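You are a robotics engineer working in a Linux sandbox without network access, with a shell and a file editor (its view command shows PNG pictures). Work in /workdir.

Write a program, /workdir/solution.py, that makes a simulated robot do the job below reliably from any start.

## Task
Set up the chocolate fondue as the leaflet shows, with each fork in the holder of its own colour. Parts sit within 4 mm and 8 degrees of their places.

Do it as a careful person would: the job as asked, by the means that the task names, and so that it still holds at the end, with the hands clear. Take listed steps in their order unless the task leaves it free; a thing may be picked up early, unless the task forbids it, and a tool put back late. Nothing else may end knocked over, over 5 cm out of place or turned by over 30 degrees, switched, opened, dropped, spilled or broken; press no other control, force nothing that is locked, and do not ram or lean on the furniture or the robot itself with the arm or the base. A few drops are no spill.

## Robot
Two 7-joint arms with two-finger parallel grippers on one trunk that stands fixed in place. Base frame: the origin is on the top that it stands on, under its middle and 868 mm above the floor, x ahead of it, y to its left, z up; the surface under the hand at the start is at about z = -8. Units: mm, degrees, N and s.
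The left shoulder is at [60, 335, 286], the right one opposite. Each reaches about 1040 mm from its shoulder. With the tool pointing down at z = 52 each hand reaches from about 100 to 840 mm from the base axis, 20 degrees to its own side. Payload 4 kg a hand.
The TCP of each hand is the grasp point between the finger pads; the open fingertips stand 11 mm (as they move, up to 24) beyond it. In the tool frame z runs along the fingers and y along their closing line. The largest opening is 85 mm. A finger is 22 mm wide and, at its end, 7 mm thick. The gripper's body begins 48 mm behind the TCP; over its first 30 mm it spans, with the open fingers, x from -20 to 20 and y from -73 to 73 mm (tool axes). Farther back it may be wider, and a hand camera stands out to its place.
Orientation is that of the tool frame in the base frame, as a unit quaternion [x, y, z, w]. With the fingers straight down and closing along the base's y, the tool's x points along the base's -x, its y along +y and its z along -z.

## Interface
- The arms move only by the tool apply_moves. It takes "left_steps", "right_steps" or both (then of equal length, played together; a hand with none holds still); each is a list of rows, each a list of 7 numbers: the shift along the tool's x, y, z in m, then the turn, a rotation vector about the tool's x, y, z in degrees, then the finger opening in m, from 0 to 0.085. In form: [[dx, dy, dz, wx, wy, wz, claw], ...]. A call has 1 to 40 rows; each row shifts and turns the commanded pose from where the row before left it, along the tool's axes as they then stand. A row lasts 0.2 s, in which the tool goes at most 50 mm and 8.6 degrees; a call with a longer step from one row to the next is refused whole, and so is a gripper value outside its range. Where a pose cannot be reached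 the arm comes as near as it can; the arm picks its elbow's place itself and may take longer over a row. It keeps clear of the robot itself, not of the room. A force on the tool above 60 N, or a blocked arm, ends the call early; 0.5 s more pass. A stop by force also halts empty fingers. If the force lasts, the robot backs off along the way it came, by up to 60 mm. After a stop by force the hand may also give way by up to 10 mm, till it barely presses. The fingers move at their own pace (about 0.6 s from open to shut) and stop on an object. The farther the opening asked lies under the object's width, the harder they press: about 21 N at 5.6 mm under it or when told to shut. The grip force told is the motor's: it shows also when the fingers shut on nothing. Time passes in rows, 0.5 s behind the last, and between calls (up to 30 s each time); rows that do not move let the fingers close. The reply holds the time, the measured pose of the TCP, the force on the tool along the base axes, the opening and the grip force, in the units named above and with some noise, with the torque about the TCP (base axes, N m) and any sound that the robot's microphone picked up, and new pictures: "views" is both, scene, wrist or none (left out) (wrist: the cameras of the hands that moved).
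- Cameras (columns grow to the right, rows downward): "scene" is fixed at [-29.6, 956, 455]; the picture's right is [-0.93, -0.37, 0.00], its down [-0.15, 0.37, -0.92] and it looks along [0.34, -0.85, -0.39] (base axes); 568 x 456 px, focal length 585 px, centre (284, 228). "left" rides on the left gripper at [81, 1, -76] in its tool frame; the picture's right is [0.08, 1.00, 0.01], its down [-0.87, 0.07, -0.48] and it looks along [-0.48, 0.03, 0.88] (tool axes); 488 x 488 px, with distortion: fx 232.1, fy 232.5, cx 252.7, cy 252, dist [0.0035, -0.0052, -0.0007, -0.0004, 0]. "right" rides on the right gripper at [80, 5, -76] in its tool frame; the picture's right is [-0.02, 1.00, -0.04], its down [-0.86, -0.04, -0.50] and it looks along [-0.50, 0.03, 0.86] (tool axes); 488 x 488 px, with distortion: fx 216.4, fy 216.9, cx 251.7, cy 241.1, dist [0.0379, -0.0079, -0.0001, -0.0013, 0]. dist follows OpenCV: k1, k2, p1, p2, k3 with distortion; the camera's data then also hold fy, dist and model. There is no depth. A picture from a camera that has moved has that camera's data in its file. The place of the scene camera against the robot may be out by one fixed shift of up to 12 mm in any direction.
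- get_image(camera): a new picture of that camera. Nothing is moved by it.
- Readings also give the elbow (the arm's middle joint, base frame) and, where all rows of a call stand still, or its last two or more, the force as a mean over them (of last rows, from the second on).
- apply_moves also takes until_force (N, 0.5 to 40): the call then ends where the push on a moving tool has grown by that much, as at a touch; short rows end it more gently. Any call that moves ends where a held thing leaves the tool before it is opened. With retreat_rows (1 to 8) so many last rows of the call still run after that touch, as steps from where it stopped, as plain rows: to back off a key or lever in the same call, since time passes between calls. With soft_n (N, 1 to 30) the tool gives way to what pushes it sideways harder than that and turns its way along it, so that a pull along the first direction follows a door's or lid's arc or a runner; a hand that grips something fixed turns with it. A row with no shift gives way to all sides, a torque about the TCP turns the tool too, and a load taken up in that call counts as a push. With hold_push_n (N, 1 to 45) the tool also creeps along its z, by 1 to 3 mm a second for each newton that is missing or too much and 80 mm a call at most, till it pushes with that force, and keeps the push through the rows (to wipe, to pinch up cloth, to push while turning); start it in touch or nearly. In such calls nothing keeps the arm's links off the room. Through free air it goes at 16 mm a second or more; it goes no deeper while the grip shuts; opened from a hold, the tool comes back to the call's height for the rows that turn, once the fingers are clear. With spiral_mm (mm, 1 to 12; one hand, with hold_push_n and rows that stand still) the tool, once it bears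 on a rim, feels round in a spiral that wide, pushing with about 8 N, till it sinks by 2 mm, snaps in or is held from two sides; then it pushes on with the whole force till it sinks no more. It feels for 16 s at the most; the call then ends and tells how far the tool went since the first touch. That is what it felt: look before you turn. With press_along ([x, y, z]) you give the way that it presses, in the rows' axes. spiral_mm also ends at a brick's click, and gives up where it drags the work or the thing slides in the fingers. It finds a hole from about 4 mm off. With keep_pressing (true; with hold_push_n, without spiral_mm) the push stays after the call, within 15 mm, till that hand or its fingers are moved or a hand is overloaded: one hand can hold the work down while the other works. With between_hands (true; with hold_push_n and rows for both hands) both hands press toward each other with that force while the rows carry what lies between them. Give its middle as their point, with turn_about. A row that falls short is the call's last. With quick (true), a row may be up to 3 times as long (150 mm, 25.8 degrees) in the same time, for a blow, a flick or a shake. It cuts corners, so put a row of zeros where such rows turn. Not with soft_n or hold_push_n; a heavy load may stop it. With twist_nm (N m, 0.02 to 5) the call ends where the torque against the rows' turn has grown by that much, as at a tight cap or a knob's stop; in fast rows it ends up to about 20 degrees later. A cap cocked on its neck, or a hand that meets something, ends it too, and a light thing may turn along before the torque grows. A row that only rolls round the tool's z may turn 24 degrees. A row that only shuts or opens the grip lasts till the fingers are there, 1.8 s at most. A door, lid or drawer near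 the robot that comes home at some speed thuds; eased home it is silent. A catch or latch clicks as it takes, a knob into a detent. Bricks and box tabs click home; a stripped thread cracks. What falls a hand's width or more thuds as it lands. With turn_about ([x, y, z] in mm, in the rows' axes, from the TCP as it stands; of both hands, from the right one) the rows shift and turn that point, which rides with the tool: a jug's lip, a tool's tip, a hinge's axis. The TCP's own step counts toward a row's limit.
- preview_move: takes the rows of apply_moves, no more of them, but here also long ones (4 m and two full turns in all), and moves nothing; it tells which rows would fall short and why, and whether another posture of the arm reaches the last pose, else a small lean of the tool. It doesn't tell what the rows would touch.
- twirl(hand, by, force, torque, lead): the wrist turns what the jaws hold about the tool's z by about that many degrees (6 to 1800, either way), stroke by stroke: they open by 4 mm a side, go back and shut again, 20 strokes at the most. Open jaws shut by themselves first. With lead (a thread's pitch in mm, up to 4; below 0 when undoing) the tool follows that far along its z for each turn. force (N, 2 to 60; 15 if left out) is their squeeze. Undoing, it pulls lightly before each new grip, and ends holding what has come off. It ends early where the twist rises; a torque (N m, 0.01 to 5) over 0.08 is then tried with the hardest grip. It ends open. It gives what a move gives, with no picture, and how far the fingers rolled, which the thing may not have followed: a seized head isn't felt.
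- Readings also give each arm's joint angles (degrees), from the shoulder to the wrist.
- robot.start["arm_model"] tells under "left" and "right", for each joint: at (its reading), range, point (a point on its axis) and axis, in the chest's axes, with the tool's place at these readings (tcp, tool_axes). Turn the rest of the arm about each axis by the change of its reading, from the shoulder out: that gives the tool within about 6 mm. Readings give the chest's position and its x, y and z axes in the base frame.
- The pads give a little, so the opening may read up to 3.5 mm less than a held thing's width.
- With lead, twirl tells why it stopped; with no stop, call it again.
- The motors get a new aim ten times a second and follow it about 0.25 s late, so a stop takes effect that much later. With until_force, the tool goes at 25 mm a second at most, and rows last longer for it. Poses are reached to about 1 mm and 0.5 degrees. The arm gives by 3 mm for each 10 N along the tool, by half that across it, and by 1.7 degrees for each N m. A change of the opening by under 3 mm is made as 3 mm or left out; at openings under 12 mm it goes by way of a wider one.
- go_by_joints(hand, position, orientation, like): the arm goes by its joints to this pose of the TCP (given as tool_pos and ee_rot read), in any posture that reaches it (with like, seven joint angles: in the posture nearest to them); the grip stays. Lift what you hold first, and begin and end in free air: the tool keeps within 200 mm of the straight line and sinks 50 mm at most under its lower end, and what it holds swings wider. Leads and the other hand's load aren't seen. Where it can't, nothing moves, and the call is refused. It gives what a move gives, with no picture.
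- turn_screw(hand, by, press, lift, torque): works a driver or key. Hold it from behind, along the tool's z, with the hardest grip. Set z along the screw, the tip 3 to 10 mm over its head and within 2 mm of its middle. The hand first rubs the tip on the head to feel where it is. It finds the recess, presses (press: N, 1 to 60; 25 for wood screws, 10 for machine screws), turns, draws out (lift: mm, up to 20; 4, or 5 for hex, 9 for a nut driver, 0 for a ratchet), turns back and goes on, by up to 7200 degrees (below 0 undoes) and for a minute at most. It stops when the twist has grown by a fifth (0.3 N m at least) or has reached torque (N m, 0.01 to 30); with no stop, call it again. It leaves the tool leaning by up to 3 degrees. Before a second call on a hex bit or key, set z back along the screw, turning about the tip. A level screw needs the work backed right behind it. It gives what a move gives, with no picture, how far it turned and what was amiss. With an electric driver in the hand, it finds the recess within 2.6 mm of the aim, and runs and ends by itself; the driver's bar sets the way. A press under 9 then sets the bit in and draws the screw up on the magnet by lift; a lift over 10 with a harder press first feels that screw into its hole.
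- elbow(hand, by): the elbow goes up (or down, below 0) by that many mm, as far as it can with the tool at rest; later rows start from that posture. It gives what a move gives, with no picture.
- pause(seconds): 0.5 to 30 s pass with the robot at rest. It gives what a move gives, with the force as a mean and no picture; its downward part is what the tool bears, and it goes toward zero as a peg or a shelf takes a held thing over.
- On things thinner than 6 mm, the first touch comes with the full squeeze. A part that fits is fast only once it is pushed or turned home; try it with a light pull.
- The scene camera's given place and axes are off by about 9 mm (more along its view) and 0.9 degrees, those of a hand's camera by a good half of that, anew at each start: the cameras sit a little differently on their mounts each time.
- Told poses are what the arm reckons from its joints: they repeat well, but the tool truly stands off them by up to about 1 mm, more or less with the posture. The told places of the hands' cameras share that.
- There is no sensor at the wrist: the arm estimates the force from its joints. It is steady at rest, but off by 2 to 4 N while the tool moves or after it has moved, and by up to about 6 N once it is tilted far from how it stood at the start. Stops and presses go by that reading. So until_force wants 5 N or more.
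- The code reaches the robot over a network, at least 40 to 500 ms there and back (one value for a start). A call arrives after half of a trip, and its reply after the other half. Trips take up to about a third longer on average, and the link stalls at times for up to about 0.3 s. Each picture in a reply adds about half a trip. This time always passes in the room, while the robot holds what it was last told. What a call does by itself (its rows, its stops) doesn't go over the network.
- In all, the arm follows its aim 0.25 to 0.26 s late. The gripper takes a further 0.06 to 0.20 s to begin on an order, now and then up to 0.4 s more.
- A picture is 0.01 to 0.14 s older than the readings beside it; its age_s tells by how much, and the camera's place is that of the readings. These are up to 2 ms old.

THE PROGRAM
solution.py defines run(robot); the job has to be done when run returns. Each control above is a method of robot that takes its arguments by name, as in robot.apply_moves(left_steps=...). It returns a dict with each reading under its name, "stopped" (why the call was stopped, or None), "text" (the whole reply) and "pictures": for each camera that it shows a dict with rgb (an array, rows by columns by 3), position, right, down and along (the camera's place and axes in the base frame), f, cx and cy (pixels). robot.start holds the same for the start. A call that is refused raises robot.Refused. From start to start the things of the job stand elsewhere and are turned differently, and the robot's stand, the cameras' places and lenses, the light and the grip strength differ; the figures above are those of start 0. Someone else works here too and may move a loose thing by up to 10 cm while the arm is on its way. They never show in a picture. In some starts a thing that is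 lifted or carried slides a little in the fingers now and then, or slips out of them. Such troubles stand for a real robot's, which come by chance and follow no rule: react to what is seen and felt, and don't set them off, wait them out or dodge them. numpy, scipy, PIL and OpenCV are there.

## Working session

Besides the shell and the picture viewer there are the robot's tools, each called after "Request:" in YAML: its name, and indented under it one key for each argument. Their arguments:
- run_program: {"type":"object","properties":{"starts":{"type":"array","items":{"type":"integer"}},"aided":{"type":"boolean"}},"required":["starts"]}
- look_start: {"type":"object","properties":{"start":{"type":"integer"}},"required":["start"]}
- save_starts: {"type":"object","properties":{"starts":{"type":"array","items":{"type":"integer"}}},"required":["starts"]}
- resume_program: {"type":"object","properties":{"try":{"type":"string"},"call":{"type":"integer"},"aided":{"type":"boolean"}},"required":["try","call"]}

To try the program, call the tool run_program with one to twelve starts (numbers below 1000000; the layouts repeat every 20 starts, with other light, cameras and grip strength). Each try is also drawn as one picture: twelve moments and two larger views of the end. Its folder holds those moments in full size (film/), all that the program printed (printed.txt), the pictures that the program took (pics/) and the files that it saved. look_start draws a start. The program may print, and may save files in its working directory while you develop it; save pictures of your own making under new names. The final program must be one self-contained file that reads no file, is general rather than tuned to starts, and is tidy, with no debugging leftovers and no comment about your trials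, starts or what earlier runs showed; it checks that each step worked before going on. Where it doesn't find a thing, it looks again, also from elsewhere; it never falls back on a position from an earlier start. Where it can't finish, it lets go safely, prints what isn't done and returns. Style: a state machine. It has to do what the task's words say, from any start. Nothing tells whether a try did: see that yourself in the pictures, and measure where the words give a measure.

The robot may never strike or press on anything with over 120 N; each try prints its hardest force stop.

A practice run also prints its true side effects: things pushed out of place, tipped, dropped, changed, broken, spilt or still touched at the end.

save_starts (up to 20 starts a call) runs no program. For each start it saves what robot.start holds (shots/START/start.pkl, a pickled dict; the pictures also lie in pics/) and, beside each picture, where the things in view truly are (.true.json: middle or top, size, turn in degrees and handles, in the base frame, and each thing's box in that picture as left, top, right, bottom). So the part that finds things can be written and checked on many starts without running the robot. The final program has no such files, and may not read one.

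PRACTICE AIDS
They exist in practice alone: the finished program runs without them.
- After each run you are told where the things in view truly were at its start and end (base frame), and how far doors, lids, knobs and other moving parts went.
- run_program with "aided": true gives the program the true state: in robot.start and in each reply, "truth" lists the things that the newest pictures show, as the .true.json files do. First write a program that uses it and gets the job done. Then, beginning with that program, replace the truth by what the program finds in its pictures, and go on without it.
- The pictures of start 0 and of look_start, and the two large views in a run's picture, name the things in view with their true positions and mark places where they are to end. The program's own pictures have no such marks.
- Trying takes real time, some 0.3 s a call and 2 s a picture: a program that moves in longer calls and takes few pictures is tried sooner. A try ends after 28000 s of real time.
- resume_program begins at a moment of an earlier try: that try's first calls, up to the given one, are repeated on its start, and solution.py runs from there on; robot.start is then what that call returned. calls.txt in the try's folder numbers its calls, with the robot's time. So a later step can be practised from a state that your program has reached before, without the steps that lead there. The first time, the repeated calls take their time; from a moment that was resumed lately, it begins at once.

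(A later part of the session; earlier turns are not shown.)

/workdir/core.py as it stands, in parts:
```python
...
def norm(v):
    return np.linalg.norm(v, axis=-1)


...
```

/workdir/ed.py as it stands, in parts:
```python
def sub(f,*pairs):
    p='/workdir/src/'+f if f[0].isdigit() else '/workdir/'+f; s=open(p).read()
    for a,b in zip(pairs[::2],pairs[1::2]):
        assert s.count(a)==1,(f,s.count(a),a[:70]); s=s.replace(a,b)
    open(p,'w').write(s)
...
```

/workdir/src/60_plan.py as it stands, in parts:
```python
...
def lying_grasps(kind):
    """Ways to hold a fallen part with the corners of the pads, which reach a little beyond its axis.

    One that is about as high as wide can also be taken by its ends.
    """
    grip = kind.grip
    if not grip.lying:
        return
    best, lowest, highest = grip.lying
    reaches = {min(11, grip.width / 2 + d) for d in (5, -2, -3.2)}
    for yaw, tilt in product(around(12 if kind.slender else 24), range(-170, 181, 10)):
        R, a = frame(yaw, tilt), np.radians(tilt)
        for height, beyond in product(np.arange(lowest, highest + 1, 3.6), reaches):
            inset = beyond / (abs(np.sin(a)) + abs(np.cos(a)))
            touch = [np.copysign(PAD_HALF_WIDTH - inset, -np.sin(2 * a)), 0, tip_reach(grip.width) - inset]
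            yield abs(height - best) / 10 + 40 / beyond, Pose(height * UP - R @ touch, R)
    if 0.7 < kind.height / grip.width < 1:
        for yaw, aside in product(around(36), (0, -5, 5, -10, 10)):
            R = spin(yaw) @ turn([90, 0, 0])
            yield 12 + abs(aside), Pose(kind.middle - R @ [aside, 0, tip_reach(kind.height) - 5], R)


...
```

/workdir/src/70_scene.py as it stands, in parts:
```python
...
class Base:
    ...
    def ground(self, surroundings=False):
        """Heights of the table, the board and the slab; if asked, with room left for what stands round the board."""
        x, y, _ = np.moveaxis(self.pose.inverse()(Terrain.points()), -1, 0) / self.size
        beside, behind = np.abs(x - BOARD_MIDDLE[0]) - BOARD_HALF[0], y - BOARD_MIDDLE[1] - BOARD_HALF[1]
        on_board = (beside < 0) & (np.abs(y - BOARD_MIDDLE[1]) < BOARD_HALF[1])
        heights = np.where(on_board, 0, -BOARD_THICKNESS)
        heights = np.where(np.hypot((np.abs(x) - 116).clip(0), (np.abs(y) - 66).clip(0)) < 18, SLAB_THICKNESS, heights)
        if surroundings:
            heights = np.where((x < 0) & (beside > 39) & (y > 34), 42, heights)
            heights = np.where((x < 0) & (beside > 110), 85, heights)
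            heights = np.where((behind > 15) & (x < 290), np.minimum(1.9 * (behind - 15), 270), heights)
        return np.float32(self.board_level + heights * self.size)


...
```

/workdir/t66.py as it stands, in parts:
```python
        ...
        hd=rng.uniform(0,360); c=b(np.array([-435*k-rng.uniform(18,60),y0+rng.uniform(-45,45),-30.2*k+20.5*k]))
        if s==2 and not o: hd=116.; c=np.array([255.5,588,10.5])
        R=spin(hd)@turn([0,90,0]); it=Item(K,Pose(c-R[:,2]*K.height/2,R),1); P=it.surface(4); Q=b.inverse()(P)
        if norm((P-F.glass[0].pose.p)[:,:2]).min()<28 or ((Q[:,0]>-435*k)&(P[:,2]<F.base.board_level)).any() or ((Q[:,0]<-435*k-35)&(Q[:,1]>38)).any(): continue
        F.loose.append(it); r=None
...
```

```bash
cd /workdir && grep -n "^== \(burner\|fuel\)\|PRINT\|plan\|INSPECT\|standing fuel\|fallen\|confirm fuel\|STOP" runs/036_start182/log.txt | cut -c1-150 | head -70
```

```text
33:== burner cup search t=461.2
39:   fallen burner cup 0.62 lead 0.073 @[458.4 -4.6 20.5] lean 122.9 [-0.84 -0.06 -0.54]
40:   INSPECT burner cup mid [458.4 -4.6 20.5] lean 123
53:   fallen burner cup 0.49 lead 0.012 @[444.4 108.9 32.6] lean 105.5 [0.96 0.06 -0.27]
54:   INSPECTED False
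55:   fallen fuel tub 0.41 lead 0.228 @[446.0 -11.6 37.1] lean 53.2 [0.80 0.01 0.60]
58:   fallen burner cup 0.80 lead 0.157 @[295.7 122.7 31.4] lean 0.9 [0.01 -0.01 1.00]
59:   INSPECT burner cup mid [295.7 122.7 31.4] lean 1
72:   fallen burner cup 0.83 lead 0.180 @[295.9 122.5 32.1] lean 1.5 [0.02 0.02 1.00]
73:   INSPECTED ('[295.9 122.5 32.1]', 1.5, '', '[0.02 0.02 1.00]')
74:   fallen fuel tub 0.42 lead 0.021 @[152.4 296.3 32.2] lean 129.5 [-0.24 0.73 -0.64]
80:   fallen fuel tub 0.76 lead 0.044 @[255.5 587.8 11.4] lean 90.0 [0.45 -0.90 -0.00]
81:   INSPECT fuel tub mid [255.5 587.8 11.4] lean 90
94:   fallen fuel tub 0.72 lead 0.063 @[255.4 588.0 10.5] lean 90.2 [0.44 -0.90 -0.00]
95:   INSPECTED ('[255.4 588.0 10.5]', 90.2, '', '[0.44 -0.90 -0.00]')
96:== burner cup choose t=677.5
97:== burner cup choose t=677.5
98:  plan REST fuel tub left [-81 -48 -23] held [-15 40 0] open 48 cost 73.2 place [231.0 373.4 1.4] lean 0.0 yaw -85.9
99:== fuel tub approach t=677.5
107:   confirm fuel tub v1 sup 0.72 n 86 False
109:PRINT The fuel tub may have moved.
110:   INSPECT fuel tub mid [255.4 588.0 10.5] lean 90
123:   fallen fuel tub 0.73 lead 0.025 @[255.4 588.1 10.2] lean 90.1 [0.43 -0.90 -0.00]
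124:   INSPECTED ('[255.4 588.1 10.2]', 90.1, 'VAGUE', '[0.43 -0.90 -0.00]')
125:== fuel tub choose t=715.8
130:  plan REST fuel tub right [-47 -48 23] held [15 40 0] open 48 cost 88.9 place [399.4 -140.7 21.8] lean 90.0 yaw 94.1
131:== fuel tub approach t=736.3
140:   confirm fuel tub v1 sup 0.72 n 86 False
141:== fuel tub grasp t=752.2
148:== fuel tub lift t=762.2
154:== fuel tub rest t=768.2
157:  #179 r ap 30 until p [400.3 -104.8 34.8] a [-249.0 -47.9 22.6] F [1.6 -1.0 1.8] gap 40.7 j [72 73 44 72 -9 87 -113] STOP stopped in row 28 (righ
158:  #180 r ap 5 until p [400.4 -104.8 34.9] a [-248.9 -47.8 22.7] F [1.3 -0.9 1.4] gap 40.7 j [72 73 44 72 -9 87 -113] STOP stopped in row 3 (right 
161:   INSPECT fuel tub mid [398.2 -124.0 21.8] lean 90
174:   fallen fuel tub 0.78 lead 0.030 @[396.9 -122.8 22.7] lean 89.6 [0.08 -1.00 0.01]
175:   INSPECTED ('[396.9 -122.8 22.7]', 89.6, 'VAGUE', '[0.08 -1.00 0.01]')
176:== fuel tub choose t=818.1
177:  plan REST fuel tub right [-266 -10 0] held [0 -80 180] open 65 cost 16.3 place [428.3 -78.4 22.1] lean 90.0 yaw 94.1
178:== fuel tub approach t=818.1
190:   confirm fuel tub v1 sup 0.71 n 94 False
192:PRINT The fuel tub may have moved.
193:   INSPECT fuel tub mid [396.9 -122.8 22.7] lean 90
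206:   fallen fuel tub 0.78 lead 0.000 @[396.9 -122.8 22.8] lean 89.3 [0.08 -1.00 0.01]
207:   INSPECTED ('[396.9 -122.8 22.8]', 89.3, 'VAGUE', '[0.08 -1.00 0.01]')
208:== fuel tub choose t=865.4
209:  plan REST fuel tub right [-266 -11 0] held [0 -80 180] open 65 cost 16.3 place [428.3 -78.4 22.1] lean 90.0 yaw 94.1
210:== fuel tub approach t=865.4
222:   confirm fuel tub v1 sup 0.70 n 94 False
223:== fuel tub grasp t=887.9
230:== fuel tub lift t=896.8
236:== fuel tub rest t=901.8
238:  #226 r ap 29 until p [426.6 -60.8 36.7] a [-85.5 -9.7 -0.1] F [-0.7 -0.9 3.2] gap 40.7 j [32 39 2 110 -22 29 84] STOP stopped in row 28 (right h
239:  #227 r ap 4 until p [426.8 -60.6 36.7] a [-85.9 -9.9 0.0] F [0.1 0.0 3.2] gap 40.7 j [32 39 2 110 -22 28 83] STOP stopped in row 3 (right hand):
242:   INSPECT fuel tub mid [427.1 -61.7 22.1] lean 90
255:   fallen fuel tub 0.73 lead 0.141 @[427.8 -60.8 22.8] lean 89.7 [-0.07 1.00 0.00]
256:   INSPECTED ('[427.8 -60.8 22.8]', 89.7, '', '[-0.07 1.00 0.00]')
257:== fuel tub choose t=951.1
258:  plan REST fuel tub right [-94 29 17] held [165 -60 0] open 65 cost 47.3 place [398.6 -123.6 1.7] lean 0.0 yaw -85.9
259:== fuel tub approach t=951.1
270:   confirm fuel tub v1 sup 0.89 n 93 d [0.2 -0.1 -0.1] -> [429.2 -77.7 22.5] lean 89.5 yaw 94.2 mid [428.0 -60.9 22.7]
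271:== fuel tub grasp t=981.8
278:== fuel tub lift t=990.1
284:== fuel tub rest t=995.2
287:  #256 r ap 29 until p [401.3 -110.1 25.9] a [-281.8 -59.8 -0.6] F [0.6 -1.3 3.4] gap 41.0 j [74 85 60 64 -20 99 -125] STOP stopped in row 27 (rig
288:  #257 r ap 5 until p [401.2 -110.0 25.6] a [-280.9 -60.3 -0.3] F [0.3 -1.5 2.5] gap 41.0 j [75 85 60 64 -20 99 -125] STOP stopped in row 3 (right
291:   INSPECT fuel tub mid [398.6 -123.6 18.4] lean 0
306:   standing fuel tub 0.77 [398.3 -124.6 1.9] lean 0.2 yaw 0.0
307:   INSPECTED ('[398.3 -124.7 18.7]', 0.2, '', '[0.00 -0.00 1.00]')
308:== fuel tub choose t=1058.6
309:  plan fuel tub right [-52 -0 -0] held [-52 0 0] open 65 cost 9.7 place [296.0 123.6 22.8] lean 0.0 yaw -85.9
```

Request:
run_program:
  starts: [0,1,2,11,13,16,33,22]
  aided: true

```text
start 0: the program ran to its end; ended at 353 s after 142 calls; force stops 0; side effects: none; picture: runs/037_start0/film.png
truly, at the start (base frame, mm): burner cup middle [225.0, 268.0, 16.0], turned 160.0 degrees; fuel paste tub middle [269.0, 489.0, 20.0], turned 49.0 degrees; flame ring middle [203.0, 465.0, 13.0], turned -59.0 degrees; iron leg middle [261.0, 240.0, 53.0], turned -100.0 degrees; iron leg middle [313.0, 238.0, 53.0], turned -110.0 degrees; iron leg middle [378.0, 233.0, 53.0], turned -121.0 degrees; pot ring middle [318.0, 389.0, 19.0], turned 20.0 degrees; chocolate pot middle [452.0, -234.0, 37.0], turned 86.0 degrees; green dipping fork middle [241.0, -126.0, 80.0], turned 170.0 degrees; red dipping fork middle [244.0, -185.0, 80.0], turned -87.0 degrees; nutcracker lever middle [639.0, 396.0, 211.0], turned to -0.0 degrees (shut 0.0, open 62.0); citrus press lever middle [630.0, 646.0, 332.0], turned to -0.0 degrees (shut 0.0, open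 65.0); granite base middle [283.0, 75.0, 32.0], turned -87.0 degrees; leaflet middle [586.0, 79.0, 124.0], turned -89.0 degrees; fondue board middle [303.0, 76.0, 17.0], turned -87.0 degrees; orange half middle [338.0, 599.0, 22.0], turned 93.0 degrees
truly, at the end (base frame, mm): burner cup middle [284.0, 75.0, 34.0], turned 180.0 degrees; fuel paste tub middle [286.0, 75.0, 42.0], turned 75.0 degrees; flame ring middle [203.0, 465.0, 13.0], turned -59.0 degrees; iron leg middle [261.0, 240.0, 53.0], turned -100.0 degrees; iron leg middle [313.0, 238.0, 53.0], turned -110.0 degrees; iron leg middle [378.0, 233.0, 53.0], turned -121.0 degrees; pot ring middle [318.0, 389.0, 19.0], turned 20.0 degrees; chocolate pot middle [452.0, -234.0, 37.0], turned 86.0 degrees; green dipping fork middle [241.0, -125.0, 80.0], turned 170.0 degrees; red dipping fork middle [244.0, -185.0, 80.0], turned -87.0 degrees; blue dipping fork middle [248.0, -244.0, 80.0], turned -87.0 degrees; yellow dipping fork middle [251.0, -303.0, 80.0], turned -87.0 degrees
truly, parts that move: nutcracker lever turns from 0 (shut) to 62 (open) degrees: -0 at the start, -0 to -0 on the way, -0 at the end; citrus press lever turns from 0 (shut) to 65 (open) degrees: -0 at the start, -0 to -0 on the way, -0 at the end; oat flaker crank turns from 0 (shut) to 360 (open) degrees: 0 at the start, 0 to 0 on the way, 0 at the end
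Not done: flame ring, leg 1, leg 2, leg 3, pot ring, pot, red fork, ye

start 1: the program ran to its end; ended at 332 s after 141 calls; force stops 0; side effects: none; picture: runs/037_start1/film.png
truly, at the start (base frame, mm): burner cup middle [207.0, 242.0, 15.0], turned 83.0 degrees; fuel paste tub middle [203.0, 497.0, 13.0], turned 36.0 degrees; flame ring middle [191.0, 373.0, 11.0], turned 109.0 degrees; iron leg middle [261.0, 229.0, 51.0], turned -85.0 degrees; iron leg middle [314.0, 234.0, 51.0], turned -143.0 degrees; iron leg middle [366.0, 220.0, 51.0], turned -175.0 degrees; pot ring middle [312.0, 370.0, 18.0], turned 128.0 degrees; chocolate pot middle [345.0, -201.0, 35.0], turned -21.0 degrees; green dipping fork middle [237.0, -138.0, 77.0], turned -85.0 degrees; red dipping fork middle [242.0, -196.0, 77.0], turned 99.0 degrees; blue dipping fork middle [248.0, -254.0, 77.0], turned -85.0 degrees; yellow dipping fork middle [253.0, -312.0, 77.0], turned -85.0 degrees; leaflet middle [569.0, 93.0, 123.0], turned -83.0 degrees; granite base middle [272.0, 60.0, 30.0], turned -85.0 degrees; fondue board middle [291.0, 62.0, 16.0], turned -85.0 degrees; citrus press lever middle [595.0, 642.0, 317.0], turned to -0.0 degrees (shut 0.0, open 65.0)
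truly, at the end (base frame, mm): burner cup middle [272.0, 60.0, 32.0], turned 73.0 degrees; fuel paste tub middle [273.0, 60.0, 40.0], turned 122.0 degrees; flame ring middle [191.0, 373.0, 11.0], turned 109.0 degrees; iron leg middle [261.0, 229.0, 51.0], turned -85.0 degrees; iron leg middle [314.0, 234.0, 51.0], turned -143.0 degrees; iron leg middle [366.0, 220.0, 51.0], turned -175.0 degrees; pot ring middle [312.0, 370.0, 18.0], turned 128.0 degrees; chocolate pot middle [345.0, -201.0, 35.0], turned -21.0 degrees; green dipping fork middle [237.0, -138.0, 77.0], turned -85.0 degrees; red dipping fork middle [242.0, -196.0, 77.0], turned 99.0 degrees; blue dipping fork middle [248.0, -254.0, 77.0], turned -85.0 degrees; yellow dipping fork middle [253.0, -312.0, 77.0], turned -85.0 degrees; juice glass middle [185.0, 665.0, 31.0], turned 95.0 degrees; orange half middle [293.0, 746.0, 20.0], turned 95.0 degrees
truly, parts that move: citrus press lever turns from 0 (shut) to 65 (open) degrees: -0 at the start, -0 to -0 on the way, -0 at the end; nutcracker lever turns from 0 (shut) to 62 (open) degrees: -0 at the start, -0 to -0 on the way, -0 at the end; oat flaker crank turns from 0 (shut) to 360 (open) degrees: 0 at the start, 0 to 0 on the way, 0 at the end
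Not done: flame ring, leg 1, leg 2, leg 3, pot ring, pot, red fork, ye

start 2: the program ran to its end; ended at 1273 s after 534 calls; force stops 0; side effects: none; picture: runs/037_start2/film.png
truly, at the start (base frame, mm): burner cup middle [217.0, 314.0, 15.0], turned -118.0 degrees; fuel paste tub middle [254.0, 547.0, 19.0], turned 75.0 degrees; flame ring middle [225.0, 437.0, 12.0], turned -139.0 degrees; iron leg middle [268.0, 307.0, 51.0], turned 104.0 degrees; iron leg middle [339.0, 324.0, 51.0], turned -35.0 degrees; iron leg middle [375.0, 297.0, 51.0], turned 120.0 degrees; pot ring middle [347.0, 422.0, 18.0], turned -86.0 degrees; chocolate pot middle [397.0, -228.0, 36.0], turned 64.0 degrees; green dipping fork middle [256.0, -76.0, 78.0], turned -86.0 degrees; red dipping fork middle [260.0, -135.0, 78.0], turned -86.0 degrees; blue dipping fork middle [264.0, -193.0, 78.0], turned -86.0 degrees; yellow dipping fork middle [269.0, -252.0, 78.0], turned -86.0 degrees; granite base middle [296.0, 124.0, 31.0], turned -86.0 degrees; leaflet middle [579.0, 85.0, 123.0], turned -88.0 degrees; fondue board middle [315.0, 125.0, 16.0], turned -86.0 degrees; nutcracker lever middle [649.0, 450.0, 216.0], turned to -0.0 degrees (shut 0.0, open 62.0)
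truly, at the end (base frame, mm): burner cup middle [295.0, 124.0, 33.0], turned -101.0 degrees; fuel paste tub middle [275.0, 592.0, 11.0], turned -145.0 degrees; flame ring middle [225.0, 437.0, 12.0], turned -139.0 degrees; iron leg middle [268.0, 307.0, 51.0], turned 104.0 degrees; iron leg middle [339.0, 324.0, 51.0], turned -35.0 degrees; iron leg middle [375.0, 297.0, 51.0], turned 120.0 degrees; pot ring middle [347.0, 422.0, 18.0], turned -86.0 degrees; chocolate pot middle [397.0, -228.0, 36.0], turned 64.0 degrees; green dipping fork middle [256.0, -76.0, 78.0], turned -86.0 degrees; red dipping fork middle [260.0, -135.0, 78.0], turned -86.0 degrees; blue dipping fork middle [264.0, -193.0, 78.0], turned -86.0 degrees; yellow dipping fork middle [269.0, -252.0, 78.0], turned -86.0 degrees; juice glass middle [222.0, 730.0, 31.0], turned 94.0 degrees; juice glass middle [229.0, 630.0, 31.0], turned 94.0 degrees; orange half middle [332.0, 806.0, 21.0], turned 94.0 degrees; orange half middle [337.0, 727.0, 21.0], turned 94.0 degrees
truly, parts that move: nutcracker lever turns from 0 (shut) to 62 (open) degrees: -0 at the start, -0 to -0 on the way, -0 at the end; citrus press lever turns from 0 (shut) to 65 (open) degrees: -0 at the start, -0 to -0 on the way, -0 at the end; nut mill crank turns from 0 (shut) to 360 (open) degrees: 0 at the start, 0 to 0 on the way, 0 at the end; oat flaker crank turns from 0 (shut) to 360 (open) degrees: 0 at the start, 0 to 0 on the way, 0 at the end
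fuel tub: neither hand could get hold of it
fuel tub: neither hand could get hold of it
fuel tub: neither hand could get hold of it
fuel tub: neither hand could get hold of it
fuel tub: neither hand could get hold of it
fuel tub: neither hand could get hold of it
fuel tub: neither hand could get hold of it
fuel tub: neither hand could get hold of it
fuel tub: neither hand could get hold of it
fuel tub: neither hand could get hold of it
fuel tub: neither hand could get hold of it
Not done: fuel tub, flame ring, leg 1, leg 2, leg 3, pot ring, pot, re

start 11: the program ran to its end; ended at 341 s after 145 calls; force stops 0; side effects: none; picture: runs/037_start11/film.png
truly, at the start (base frame, mm): burner cup middle [401.0, 331.0, 19.0], turned 30.0 degrees; fuel paste tub middle [267.0, 398.0, 18.0], turned 66.0 degrees; flame ring middle [292.0, 303.0, 16.0], turned 154.0 degrees; iron leg middle [325.0, 150.0, 54.0], turned 106.0 degrees; iron leg middle [375.0, 143.0, 54.0], turned 123.0 degrees; iron leg middle [436.0, 101.0, 54.0], turned -124.0 degrees; pot ring middle [395.0, 239.0, 22.0], turned -96.0 degrees; chocolate pot middle [319.0, -403.0, 39.0], turned -126.0 degrees; green dipping fork middle [225.0, -212.0, 79.0], turned -96.0 degrees; red dipping fork middle [219.0, -268.0, 79.0], turned -96.0 degrees; blue dipping fork middle [213.0, -323.0, 79.0], turned -96.0 degrees; yellow dipping fork middle [207.0, -379.0, 79.0], turned -96.0 degrees; nutcracker lever middle [694.0, 227.0, 197.0], turned to -0.0 degrees (shut 0.0, open 62.0); citrus press lever middle [728.0, 475.0, 326.0], turned to -0.0 degrees (shut 0.0, open 65.0); granite base middle [296.0, -32.0, 34.0], turned -96.0 degrees; leaflet middle [555.0, -149.0, 128.0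], turned -96.0 degrees
truly, at the end (base frame, mm): burner cup middle [297.0, -32.0, 36.0], turned 83.0 degrees; fuel paste tub middle [297.0, -31.0, 43.0], turned 148.0 degrees; flame ring middle [292.0, 303.0, 16.0], turned 154.0 degrees; iron leg middle [325.0, 150.0, 54.0], turned 106.0 degrees; iron leg middle [375.0, 143.0, 54.0], turned 123.0 degrees; iron leg middle [436.0, 101.0, 54.0], turned -124.0 degrees; pot ring middle [395.0, 239.0, 22.0], turned -96.0 degrees; chocolate pot middle [319.0, -403.0, 39.0], turned -126.0 degrees; green dipping fork middle [225.0, -212.0, 79.0], turned -96.0 degrees; red dipping fork middle [219.0, -268.0, 79.0], turned -96.0 degrees; blue dipping fork middle [213.0, -323.0, 79.0], turned -96.0 degrees; yellow dipping fork middle [207.0, -379.0, 79.0], turned -96.0 degrees; oat flaker crank middle [655.0, -563.0, 93.0], turned to 0.0 degrees (shut 0.0, open 360.0)
truly, parts that move: nutcracker lever turns from 0 (shut) to 62 (open) degrees: -0 at the start, -0 to -0 on the way, -0 at the end; citrus press lever turns from 0 (shut) to 65 (open) degrees: -0 at the start, -0 to -0 on the way, -0 at the end; oat flaker crank turns from 0 (shut) to 360 (open) degrees: 0 at the start, 0 to 0 on the way, 0 at the end
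Not done: flame ring, leg 1, leg 2, leg 3, pot ring, pot, red fork, ye

start 13: the program ran to its end; ended at 494 s after 203 calls; force stops 0; side effects: none; picture: runs/037_start13/film.png
truly, at the start (base frame, mm): burner cup middle [225.0, 338.0, 20.0], turned -21.0 degrees; fuel paste tub middle [228.0, 511.0, 19.0], turned 77.0 degrees; flame ring middle [211.0, 266.0, 17.0], turned -143.0 degrees; iron leg middle [305.0, 226.0, 56.0], turned -113.0 degrees; iron leg middle [363.0, 227.0, 56.0], turned 130.0 degrees; iron leg middle [423.0, 238.0, 56.0], turned -18.0 degrees; pot ring middle [338.0, 382.0, 23.0], turned 78.0 degrees; chocolate pot middle [399.0, -252.0, 40.0], turned 113.0 degrees; green dipping fork middle [256.0, -117.0, 82.0], turned -88.0 degrees; red dipping fork middle [258.0, -175.0, 82.0], turned -88.0 degrees; blue dipping fork middle [260.0, -232.0, 82.0], turned -88.0 degrees; yellow dipping fork middle [263.0, -304.0, 82.0], turned 40.0 degrees; granite base middle [301.0, 76.0, 36.0], turned -88.0 degrees; leaflet middle [584.0, 71.0, 129.0], turned -94.0 degrees; fondue board middle [321.0, 77.0, 21.0], turned -88.0 degrees; nutcracker lever middle [660.0, 389.0, 200.0], turned to -0.0 degrees (shut 0.0, open 62.0)
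truly, at the end (base frame, mm): burner cup middle [302.0, 76.0, 38.0], turned -35.0 degrees; fuel paste tub middle [301.0, 76.0, 45.0], turned 108.0 degrees; flame ring middle [211.0, 266.0, 17.0], turned -143.0 degrees; iron leg middle [305.0, 226.0, 56.0], turned -113.0 degrees; iron leg middle [363.0, 227.0, 56.0], turned 130.0 degrees; iron leg middle [423.0, 238.0, 56.0], turned -18.0 degrees; pot ring middle [338.0, 382.0, 23.0], turned 78.0 degrees; chocolate pot middle [399.0, -252.0, 40.0], turned 113.0 degrees; green dipping fork middle [256.0, -117.0, 82.0], turned -88.0 degrees; red dipping fork middle [258.0, -175.0, 82.0], turned -88.0 degrees; blue dipping fork middle [260.0, -232.0, 82.0], turned -88.0 degrees; yellow dipping fork middle [260.0, -289.0, 82.0], turned 49.0 degrees; juice glass middle [249.0, 685.0, 38.0], turned 92.0 degrees
truly, parts that move: nutcracker lever turns from 0 (shut) to 62 (open) degrees: -0 at the start, -0 to -0 on the way, -0 at the end; citrus press lever turns from 0 (shut) to 65 (open) degrees: -0 at the start, -0 to -0 on the way, -0 at the end; oat flaker crank turns from 0 (shut) to 360 (open) degrees: 0 at the start, 0 to 0 on the way, 0 at the end
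fuel tub: the fingers shut to 0.0 mm
Not done: flame ring, leg 1, leg 2, leg 3, pot ring, pot, red fork, ye

start 16: the program ran to its end; ended at 634 s after 269 calls; force stops 0; side effects: none; picture: runs/037_start16/film.png
truly, at the start (base frame, mm): burner cup middle [267.0, 338.0, 19.0], turned -81.0 degrees; fuel paste tub middle [258.0, 454.0, 23.0], turned -176.0 degrees; flame ring middle [323.0, 432.0, 16.0], turned -33.0 degrees; iron leg middle [289.0, 209.0, 55.0], turned 61.0 degrees; iron leg middle [353.0, 198.0, 55.0], turned 106.0 degrees; iron leg middle [417.0, 229.0, 55.0], turned -142.0 degrees; pot ring middle [382.0, 332.0, 22.0], turned -41.0 degrees; chocolate pot middle [452.0, -314.0, 40.0], turned 12.0 degrees; green dipping fork middle [255.0, -153.0, 82.0], turned -90.0 degrees; red dipping fork middle [255.0, -211.0, 82.0], turned -90.0 degrees; blue dipping fork middle [255.0, -269.0, 82.0], turned -90.0 degrees; yellow dipping fork middle [254.0, -327.0, 82.0], turned -90.0 degrees; granite base middle [309.0, 41.0, 35.0], turned -90.0 degrees; leaflet middle [581.0, 41.0, 128.0], turned -89.0 degrees; fondue board middle [329.0, 41.0, 20.0], turned -90.0 degrees; orange half middle [396.0, 559.0, 26.0], turned 90.0 degrees
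truly, at the end (base frame, mm): burner cup middle [309.0, 41.0, 37.0], turned 23.0 degrees; fuel paste tub middle [311.0, 42.0, 45.0], turned 70.0 degrees; flame ring middle [323.0, 432.0, 16.0], turned -33.0 degrees; iron leg middle [289.0, 209.0, 55.0], turned 61.0 degrees; iron leg middle [353.0, 198.0, 55.0], turned 106.0 degrees; iron leg middle [417.0, 229.0, 55.0], turned -142.0 degrees; pot ring middle [382.0, 332.0, 22.0], turned -41.0 degrees; chocolate pot middle [452.0, -314.0, 40.0], turned 12.0 degrees; green dipping fork middle [255.0, -153.0, 82.0], turned -90.0 degrees; red dipping fork middle [255.0, -211.0, 82.0], turned -90.0 degrees; blue dipping fork middle [255.0, -269.0, 82.0], turned -90.0 degrees; yellow dipping fork middle [254.0, -327.0, 82.0], turned -90.0 degrees
truly, parts that move: citrus press lever turns from 0 (shut) to 65 (open) degrees: -0 at the start, -0 to -0 on the way, -0 at the end; nutcracker lever turns from 0 (shut) to 62 (open) degrees: -0 at the start, -0 to -0 on the way, -0 at the end; oat flaker crank turns from 0 (shut) to 360 (open) degrees: 0 at the start, 0 to 0 on the way, 0 at the end
The fuel tub may have moved.
The fuel tub may have moved.
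Not done: flame ring, leg 1, leg 2, leg 3, pot ring, pot, red fork, ye

start 33: the program ran to its end; ended at 466 s after 181 calls; force stops 0; side effects: none; picture: runs/037_start33/film.png
truly, at the start (base frame, mm): burner cup middle [225.0, 338.0, 20.0], turned -21.0 degrees; fuel paste tub middle [228.0, 511.0, 19.0], turned 77.0 degrees; flame ring middle [211.0, 266.0, 17.0], turned -143.0 degrees; iron leg middle [305.0, 226.0, 56.0], turned -113.0 degrees; iron leg middle [363.0, 227.0, 56.0], turned 130.0 degrees; iron leg middle [423.0, 238.0, 56.0], turned -18.0 degrees; pot ring middle [338.0, 382.0, 23.0], turned 78.0 degrees; chocolate pot middle [399.0, -252.0, 40.0], turned 113.0 degrees; green dipping fork middle [256.0, -117.0, 82.0], turned -88.0 degrees; red dipping fork middle [258.0, -175.0, 82.0], turned -88.0 degrees; blue dipping fork middle [260.0, -232.0, 82.0], turned -88.0 degrees; yellow dipping fork middle [263.0, -304.0, 82.0], turned 40.0 degrees; citrus press lever middle [656.0, 639.0, 320.0], turned to -0.0 degrees (shut 0.0, open 65.0); nutcracker lever middle [660.0, 389.0, 200.0], turned to -0.0 degrees (shut 0.0, open 62.0); orange half middle [367.0, 594.0, 27.0], turned 92.0 degrees; leaflet middle [584.0, 71.0, 129.0], turned -94.0 degrees
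truly, at the end (base frame, mm): burner cup middle [301.0, 77.0, 38.0], turned -34.0 degrees; fuel paste tub middle [301.0, 77.0, 45.0], turned 124.0 degrees; flame ring middle [211.0, 266.0, 17.0], turned -143.0 degrees; iron leg middle [305.0, 226.0, 56.0], turned -113.0 degrees; iron leg middle [363.0, 227.0, 56.0], turned 130.0 degrees; iron leg middle [423.0, 238.0, 56.0], turned -18.0 degrees; pot ring middle [338.0, 382.0, 23.0], turned 78.0 degrees; chocolate pot middle [399.0, -252.0, 40.0], turned 113.0 degrees; green dipping fork middle [256.0, -117.0, 82.0], turned -88.0 degrees; red dipping fork middle [258.0, -175.0, 82.0], turned -88.0 degrees; blue dipping fork middle [260.0, -232.0, 82.0], turned -88.0 degrees; yellow dipping fork middle [263.0, -289.0, 82.0], turned -91.0 degrees; juice glass middle [249.0, 685.0, 38.0], turned 92.0 degrees
truly, parts that move: citrus press lever turns from 0 (shut) to 65 (open) degrees: -0 at the start, -0 to -0 on the way, -0 at the end; nutcracker lever turns from 0 (shut) to 62 (open) degrees: -0 at the start, -0 to -0 on the way, -0 at the end
Not done: flame ring, leg 1, leg 2, leg 3, pot ring, pot, red fork, ye

start 22: the program ran to its end; ended at 1396 s after 537 calls; force stops 0; side effects: none; picture: runs/037_start22/film.png
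truly, at the start (base frame, mm): burner cup middle [217.0, 314.0, 15.0], turned -118.0 degrees; fuel paste tub middle [254.0, 547.0, 19.0], turned 75.0 degrees; flame ring middle [225.0, 437.0, 12.0], turned -139.0 degrees; iron leg middle [268.0, 307.0, 51.0], turned 104.0 degrees; iron leg middle [339.0, 324.0, 51.0], turned -35.0 degrees; iron leg middle [375.0, 297.0, 51.0], turned 120.0 degrees; pot ring middle [347.0, 422.0, 18.0], turned -86.0 degrees; chocolate pot middle [397.0, -228.0, 36.0], turned 64.0 degrees; green dipping fork middle [256.0, -76.0, 78.0], turned -86.0 degrees; red dipping fork middle [260.0, -135.0, 78.0], turned -86.0 degrees; blue dipping fork middle [264.0, -193.0, 78.0], turned -86.0 degrees; yellow dipping fork middle [269.0, -252.0, 78.0], turned -86.0 degrees; nutcracker lever middle [649.0, 450.0, 216.0], turned to -0.0 degrees (shut 0.0, open 62.0); citrus press lever middle [631.0, 699.0, 315.0], turned to -0.0 degrees (shut 0.0, open 65.0); leaflet middle [579.0, 85.0, 123.0], turned -88.0 degrees; granite base middle [296.0, 124.0, 31.0], turned -86.0 degrees
truly, at the end (base frame, mm): burner cup middle [295.0, 123.0, 33.0], turned -101.0 degrees; fuel paste tub middle [270.0, 589.0, 11.0], turned -151.0 degrees; flame ring middle [225.0, 437.0, 12.0], turned -139.0 degrees; iron leg middle [268.0, 307.0, 51.0], turned 104.0 degrees; iron leg middle [339.0, 324.0, 51.0], turned -35.0 degrees; iron leg middle [375.0, 297.0, 51.0], turned 120.0 degrees; pot ring middle [347.0, 422.0, 18.0], turned -86.0 degrees; chocolate pot middle [397.0, -228.0, 36.0], turned 64.0 degrees; green dipping fork middle [256.0, -76.0, 78.0], turned -86.0 degrees; red dipping fork middle [260.0, -135.0, 78.0], turned -86.0 degrees; blue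 dipping fork middle [264.0, -193.0, 78.0], turned -86.0 degrees; yellow dipping fork middle [269.0, -252.0, 78.0], turned -86.0 degrees; juice glass middle [222.0, 730.0, 31.0], turned 94.0 degrees; juice glass middle [229.0, 630.0, 31.0], turned 94.0 degrees; raclette pan middle [124.0, 925.0, 1.0], turned 4.0 degrees; orange half middle [337.0, 727.0, 21.0], turned 94.0 degrees
truly, parts that move: nutcracker lever turns from 0 (shut) to 62 (open) degrees: -0 at the start, -0 to -0 on the way, -0 at the end; citrus press lever turns from 0 (shut) to 65 (open) degrees: -0 at the start, -0 to -0 on the way, -0 at the end; linen drawer slides from 0 (shut) to 361 (open) mm: 0 at the start, 0 to 0 on the way, 0 at the end; fondue fork drawer slides from 0 (shut) to 361 (open) mm: 0 at the start, 0 to 0 on the way, 0 at the end; oat flaker crank turns from 0 (shut) to 360 (open) degrees: 0 at the start, 0 to 0 on the way, 0 at the end
fuel tub: neither hand could get hold of it
fuel tub: neither hand could get hold of it
fuel tub: neither hand could get hold of it
fuel tub: neither hand could get hold of it
fuel tub: neither hand could get hold of it
fuel tub: neither hand could get hold of it
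fuel tub: neither hand could get hold of it
fuel tub: neither hand could get hold of it
fuel tub: neither hand could get hold of it
fuel tub: neither hand could get hold of it
fuel tub: neither hand could get hold of it
Not done: fuel tub, flame ring, leg 1, leg 2, leg 3, pot ring, pot, re
```

```bash
cd /workdir && grep -h "INSPECTED" runs/037_start2/log.txt runs/037_start22/log.txt | sed -n '1,3p;13,16p'; grep -n "DROP\|PRINT\|plan\|INSPECT\|standing fuel\|fallen\|confirm fuel" runs/037_start16/log.txt runs/037_start13/log.txt | cut -c10-160; python3 - <<'E'
from ed import *
sub('70_scene.py','''            heights = np.where((x < 0) & (beside > 39) & (y > 34), 42, heights)
''','''            heights = np.where((x < 0) & (beside > 39) & (y > 34), 3, heights)
            heights = np.where((x < 0) & (np.hypot((76 - beside).clip(0), (84 - y).clip(0)) < 37), 42, heights)
''')
sub('60_plan.py','reaches = {min(11, grip.width / 2 + d) for d in (5, -2, -3.2)}','reaches = {min(most, grip.width / 2 + d) for most, d in ((11, 5), (11, -2), (5, -3.2))}')
sub('t66.py',"        if s==2 and not o: hd=116.; c=np.array([255.5,588,10.5])\n","        if s==2 and len(o)<3: hd,*c=[(116.,255.5,588,10.5),(125.,275,592,10.5),(119.,270,589,10.5)][len(o)]; c=np.array(c)\n","        if norm((P","        if s==2 and len(o)<3: pass\n        elif norm((P")
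E
./build.sh dev.py; python3 t66.py 2 1 0 5 > /tmp/o0.txt 2>&1 & python3 t66.py 11 13 16 > /tmp/o1.txt 2>&1; wait; cat /tmp/o0.txt /tmp/o1.txt
```

```text
   INSPECTED ('[275.2 592.4 10.7]', 89.6, 'VAGUE', '[-0.58 0.82 0.01]')
   INSPECTED ('[275.1 592.6 10.8]', 89.6, 'VAGUE', '[-0.58 0.82 0.01]')
   INSPECTED ('[275.0 592.6 10.9]', 90.1, 'VAGUE', '[0.57 -0.82 -0.00]')
   INSPECTED ('[275.1 592.6 11.0]', 89.3, '', '[-0.57 0.82 0.01]')
   INSPECTED ('[275.2 592.6 10.9]', 89.5, '', '[-0.58 0.82 0.01]')
   INSPECTED ('[275.2 592.5 10.6]', 89.8, 'VAGUE', '[-0.58 0.82 0.00]')
   INSPECTED ('[275.0 592.6 10.5]', 89.3, '', '[-0.58 0.82 0.01]')
start16/log.txt:6:   standing fuel tub 0.81 [258.0 454.6 6.7] lean 0.6 yaw -0.0
start16/log.txt:40:  plan burner cup right [-135 -5 0] held [-135 -5 0] open 74 cost 10.4 place [309.0 41.9 24.3] lean 0.0 yaw 104.8
start16/log.txt:46:   confirm fuel tub v1 sup 0.85 n 93 d [-0.8 0.9 0.0] -> [257.1 455.5 6.7] lean 0.7 yaw -0.0 mid [257.2 455.3 23.3]
start16/log.txt:93:  plan fuel tub right [-105 -25 -1] held [-105 -25 0] open 64 cost 14.7 place [309.0 41.9 27.2] lean 0.0 yaw -90.2
start16/log.txt:98:   confirm fuel tub v1 sup 0.89 n 72 d [-1.0 0.3 -0.0] -> [257.0 454.9 6.7] lean 0.5 yaw -0.0 mid [257.2 454.9 23.3]
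start16/log.txt:104:   confirm fuel tub v1 sup 0.80 n 84 d [-0.7 0.5 0.1] -> [257.3 455.1 6.8] lean 0.6 yaw 0.0 mid [257.4 455.1 23.4]
start16/log.txt:105:   confirm fuel tub v2 sup 0.84 n 154 d [-0.8 0.5 0.1] -> [257.2 455.1 6.7] lean 0.5 yaw 0.0 mid [257.3 455.0 23.3]
start16/log.txt:115:DROP fuel tub
start16/log.txt:116:PRINT fuel tub: test drop
start16/log.txt:126:   fallen fuel tub 0.80 lead 0.069 @[256.5 501.7 15.3] lean 88.7 [0.04 1.00 0.02]
start16/log.txt:127:   INSPECT fuel tub mid [256.5 501.7 15.3] lean 89
start16/log.txt:140:   fallen fuel tub 0.69 lead 0.053 @[256.5 501.3 15.1] lean 90.5 [-0.00 1.00 -0.01]
start16/log.txt:141:   INSPECTED ('[256.5 501.3 15.1]', 90.5, '', '[-0.00 1.00 -0.01]')
start16/log.txt:147:  plan REST fuel tub right [-90 -29 0] held [0 -60 180] open 64 cost 25.2 place [427.0 393.1 26.4] lean 90.0 yaw 89.7
start16/log.txt:157:   confirm fuel tub v1 sup 0.77 n 97 False
start16/log.txt:159:PRINT The fuel tub may have moved.
start16/log.txt:160:   INSPECT fuel tub mid [256.5 501.3 15.1] lean 91
start16/log.txt:177:   fallen fuel tub 0.70 lead 0.103 @[256.6 501.4 14.9] lean 90.3 [-0.00 1.00 -0.00]
start16/log.txt:178:   INSPECTED ('[256.6 501.4 14.9]', 90.3, '', '[-0.00 1.00 -0.00]')
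start16/log.txt:184:  plan REST fuel tub right [-90 -30 0] held [0 -60 180] open 64 cost 25.2 place [427.0 393.1 26.4] lean 90.0 yaw 89.7
start16/log.txt:194:   confirm fuel tub v1 sup 0.78 n 97 False
start16/log.txt:214:   INSPECT fuel tub mid [427.1 409.7 26.4] lean 90
start16/log.txt:231:   fallen fuel tub 0.73 lead 0.215 @[430.2 409.6 27.1] lean 89.9 [0.02 1.00 0.00]
start16/log.txt:232:   INSPECTED ('[430.2 409.6 27.1]', 89.9, '', '[0.02 1.00 0.00]')
start16/log.txt:234:  plan REST fuel tub left [-271 -40 0] held [0 50 0] open 53 cost 56.4 place [231.4 262.8 6.2] lean 0.0 yaw 59.7
start16/log.txt:246:   confirm fuel tub v1 sup 0.87 n 52 False
start16/log.txt:248:PRINT The fuel tub may have moved.
start16/log.txt:249:   INSPECT fuel tub mid [430.2 409.6 27.1] lean 90
start16/log.txt:264:   fallen fuel tub 0.74 lead 0.192 @[430.2 409.4 27.0] lean 89.8 [0.02 1.00 0.00]
start16/log.txt:265:   INSPECTED ('[430.2 409.4 27.0]', 89.8, '', '[0.02 1.00 0.00]')
start16/log.txt:267:  plan REST fuel tub left [-271 -40 0] held [0 50 0] open 53 cost 56.3 place [231.4 262.8 6.2] lean 0.0 yaw 59.7
start16/log.txt:279:   confirm fuel tub v1 sup 0.79 n 52 False
start16/log.txt:299:   INSPECT fuel tub mid [231.4 262.8 22.8] lean 0
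start16/log.txt:316:   standing fuel tub 0.81 [229.3 262.1 7.0] lean 0.7 yaw 0.0
start16/log.txt:317:   INSPECTED ('[229.5 262.0 23.6]', 0.7, '', '[0.01 -0.00 1.00]')
start16/log.txt:319:  plan fuel tub right [-60 -0 -1] held [-60 0 0] open 64 cost 10.0 place [309.0 41.9 27.2] lean 0.0 yaw -90.2
start16/log.txt:332:   confirm fuel tub v1 sup 0.89 n 94 d [0.3 -0.6 -0.2] -> [229.6 261.4 6.8] lean 0.6 yaw 0.0 mid [229.7 261.6 23.4]
start16/log.txt:333:   confirm fuel tub v2 sup 0.89 n 188 d [0.3 -0.5 -0.1] -> [229.6 261.5 6.8] lean 0.7 yaw 0.0 mid [229.7 261.7 23.4]
start16/log.txt:368:   confirm fuel tub v1 sup 0.89 n 72 d [1.0 0.8 0.4] -> [310.1 42.7 27.6] lean 0.6 yaw -90.2 mid [310.1 42.8 44.2]
start16/log.txt:373:PRINT Not done: flame ring, leg 1, leg 2, leg 3, pot ring, pot, red fork, yellow fork, green fork, blue fork
start13/log.txt:6:   standing fuel tub 0.87 [226.8 504.4 3.1] lean 24.2 yaw 0.0
start13/log.txt:40:  plan yellow fork right [-210 10 0] held [150 10 0] open 36 cost 12.0 place [261.9 -289.9 7.7] lean 0.0 yaw 2.0
start13/log.txt:88:   INSPECT yellow fork mid [261.9 -289.9 82.4] lean 0
start13/log.txt:102:   INSPECTED ('[259.9 -289.5 82.4]', 1.2, '', '[-0.02 0.01 1.00]')
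start13/log.txt:104:  plan burner cup right [-53 -5 -0] held [-52 -5 0] open 73 cost 10.5 place [301.6 76.0 25.4] lean 0.0 yaw -13.0
start13/log.txt:110:   confirm fuel tub v1 sup 0.74 n 89 d [1.8 0.1 0.1] -> [228.5 504.5 3.2] lean 24.0 yaw 0.1 mid [228.4 511.2 18.2]
start13/log.txt:160:  plan fuel tub left [-118 1 12] held [-120 -20 0] open 64 cost 25.2 place [301.8 77.1 27.6] lean 0.0 yaw -27.8
start13/log.txt:165:   confirm fuel tub v1 sup 0.83 n 70 d [-0.0 0.1 0.1] -> [226.7 504.6 3.2] lean 24.4 yaw -0.0 mid [226.8 511.3 18.2]
start13/log.txt:169:   confirm fuel tub v1 sup 0.75 n 72 d [0.2 0.2 0.1] -> [227.0 504.7 3.3] lean 24.4 yaw 0.0 mid [226.9 511.4 18.2]
start13/log.txt:170:   confirm fuel tub v2 sup 0.81 n 140 d [0.0 0.2 0.2] -> [226.8 504.7 3.4] lean 24.4 yaw -0.0 mid [226.8 511.4 18.3]
start13/log.txt:176:PRINT fuel tub: the fingers shut to 0.0 mm
start13/log.txt:186:   standing fuel tub 0.78 [184.3 520.2 -4.3] lean 0.5 yaw -0.0
start13/log.txt:188:  plan fuel tub left [-330 -5 0] held [30 -5 0] open 64 cost 20.6 place [301.8 77.1 27.6] lean 0.0 yaw -132.8
start13/log.txt:194:   confirm fuel tub v1 sup 0.79 n 89 d [0.1 0.7 0.2] -> [184.4 520.9 -4.2] lean 0.4 yaw -0.0 mid [184.4 520.8 12.2]
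start13/log.txt:198:   confirm fuel tub v1 sup 0.79 n 89 d [0.0 0.8 0.3] -> [184.3 521.0 -4.1] lean 0.4 yaw -0.0 mid [184.3 520.9 12.3]
start13/log.txt:199:   confirm fuel tub v2 sup 0.78 n 178 d [0.0 0.7 0.4] -> [184.3 521.0 -3.9] lean 0.4 yaw -0.0 mid [184.3 520.8 12.5]
start13/log.txt:209:DROP fuel tub
start13/log.txt:210:PRINT fuel tub: test drop
start13/log.txt:220:   standing fuel tub 0.77 [173.4 534.0 -4.6] lean 0.7 yaw -0.0
start13/log.txt:226:  plan fuel tub right [-76 -40 -1] held [-75 -40 0] open 64 cost 22.1 place [301.6 76.0 28.4] lean 0.0 yaw 32.0
start13/log.txt:231:   confirm fuel tub v1 sup 0.65 n 66 d [1.1 -0.1 0.1] -> [174.5 533.9 -4.5] lean 0.9 yaw -0.0 mid [174.8 533.9 11.9]
start13/log.txt:235:   confirm fuel tub v1 sup 0.85 n 66 d [1.1 -0.1 0.1] -> [174.5 534.0 -4.5] lean 0.8 yaw -0.0 mid [174.8 533.9 11.9]
start13/log.txt:236:   confirm fuel tub v2 sup 0.78 n 132 d [1.1 -0.1 0.2] -> [174.6 533.9 -4.4] lean 0.8 yaw -0.0 mid [174.8 533.9 12.0]
start13/log.txt:271:   confirm fuel tub v1 sup 1.00 n 66 d [-0.3 -0.2 1.6] -> [301.4 75.9 30.0] lean 0.2 yaw 32.0 mid [301.3 75.9 46.4]
start13/log.txt:276:PRINT Not done: flame ring, leg 1, leg 2, leg 3, pot ring, pot, red fork, yellow fork, green fork, blue fork
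2 h116 g[-26.  42.] 90:l31 | h125 g[-46.  38.] 90:l48 | h119 g[-41.  41.] 90:l33 | h299 g[-39.  35.] 0:l53 | h62 g[-32.  49.] 90:l51 | h298 g[17. 55.] 0:r64 12
1 h342 g[-17.  60.] shove[-24.   8.] | h298 g[-28.  55.] 0:r48 | h163 g[-16.  67.] 90:l61 | h73 g[-47.  59.] 90:l35 | h101 g[-67.  48.] 90:r31 | h100 g[-67.  62.] 90:l27 24
0 h214 g[-33.  39.] 90:l55 | h121 g[-39.  47.] 90:l30 | h104 g[-47.  28.] NONE | h345 g[-47.  37.] NONE | h208 g[-45.  44.] 90:l39 | h261 g[-34.  50.] shove[20. 15.] 14
5 h290 g[-11.  44.] 0:r47 | h360 g[15. 48.] 90:r35 | h304 g[-7. 61.] 0:r53 | h322 g[33. 37.] 90:r34 | h157 g[ 8. 68.] shove[ 23. -10.] | h290 g[24. 61.] 0:r43 17
11 h46 g[40. 55.] 90:r18 | h10 g[12. 73.] 90:r26 | h25 g[11. 74.] 90:r30 | h224 g[49. 60.] 0:r55 | h239 g[83. 60.] 90:r27 | h284 g[47. 47.] 0:l61 32
13 h94 g[-15.  65.] 90:l26 | h355 g[-3. 57.] 90:r31 | h147 g[60. 49.] shove[-5. 24.] | h293 g[49. 49.] 0:r63 | h265 g[69. 29.] 0:r53 | h216 g[61. 30.] 90:l38 16
16 h204 g[59. 45.] 90:l70 | h125 g[66. 37.] NONE | h315 g[64. 27.] shove[ 0. 25.] | h289 g[ 5. 55.] 0:l46 | h355 g[53. 35.] NONE | h142 g[-18.  52.] 90:l59 15
```

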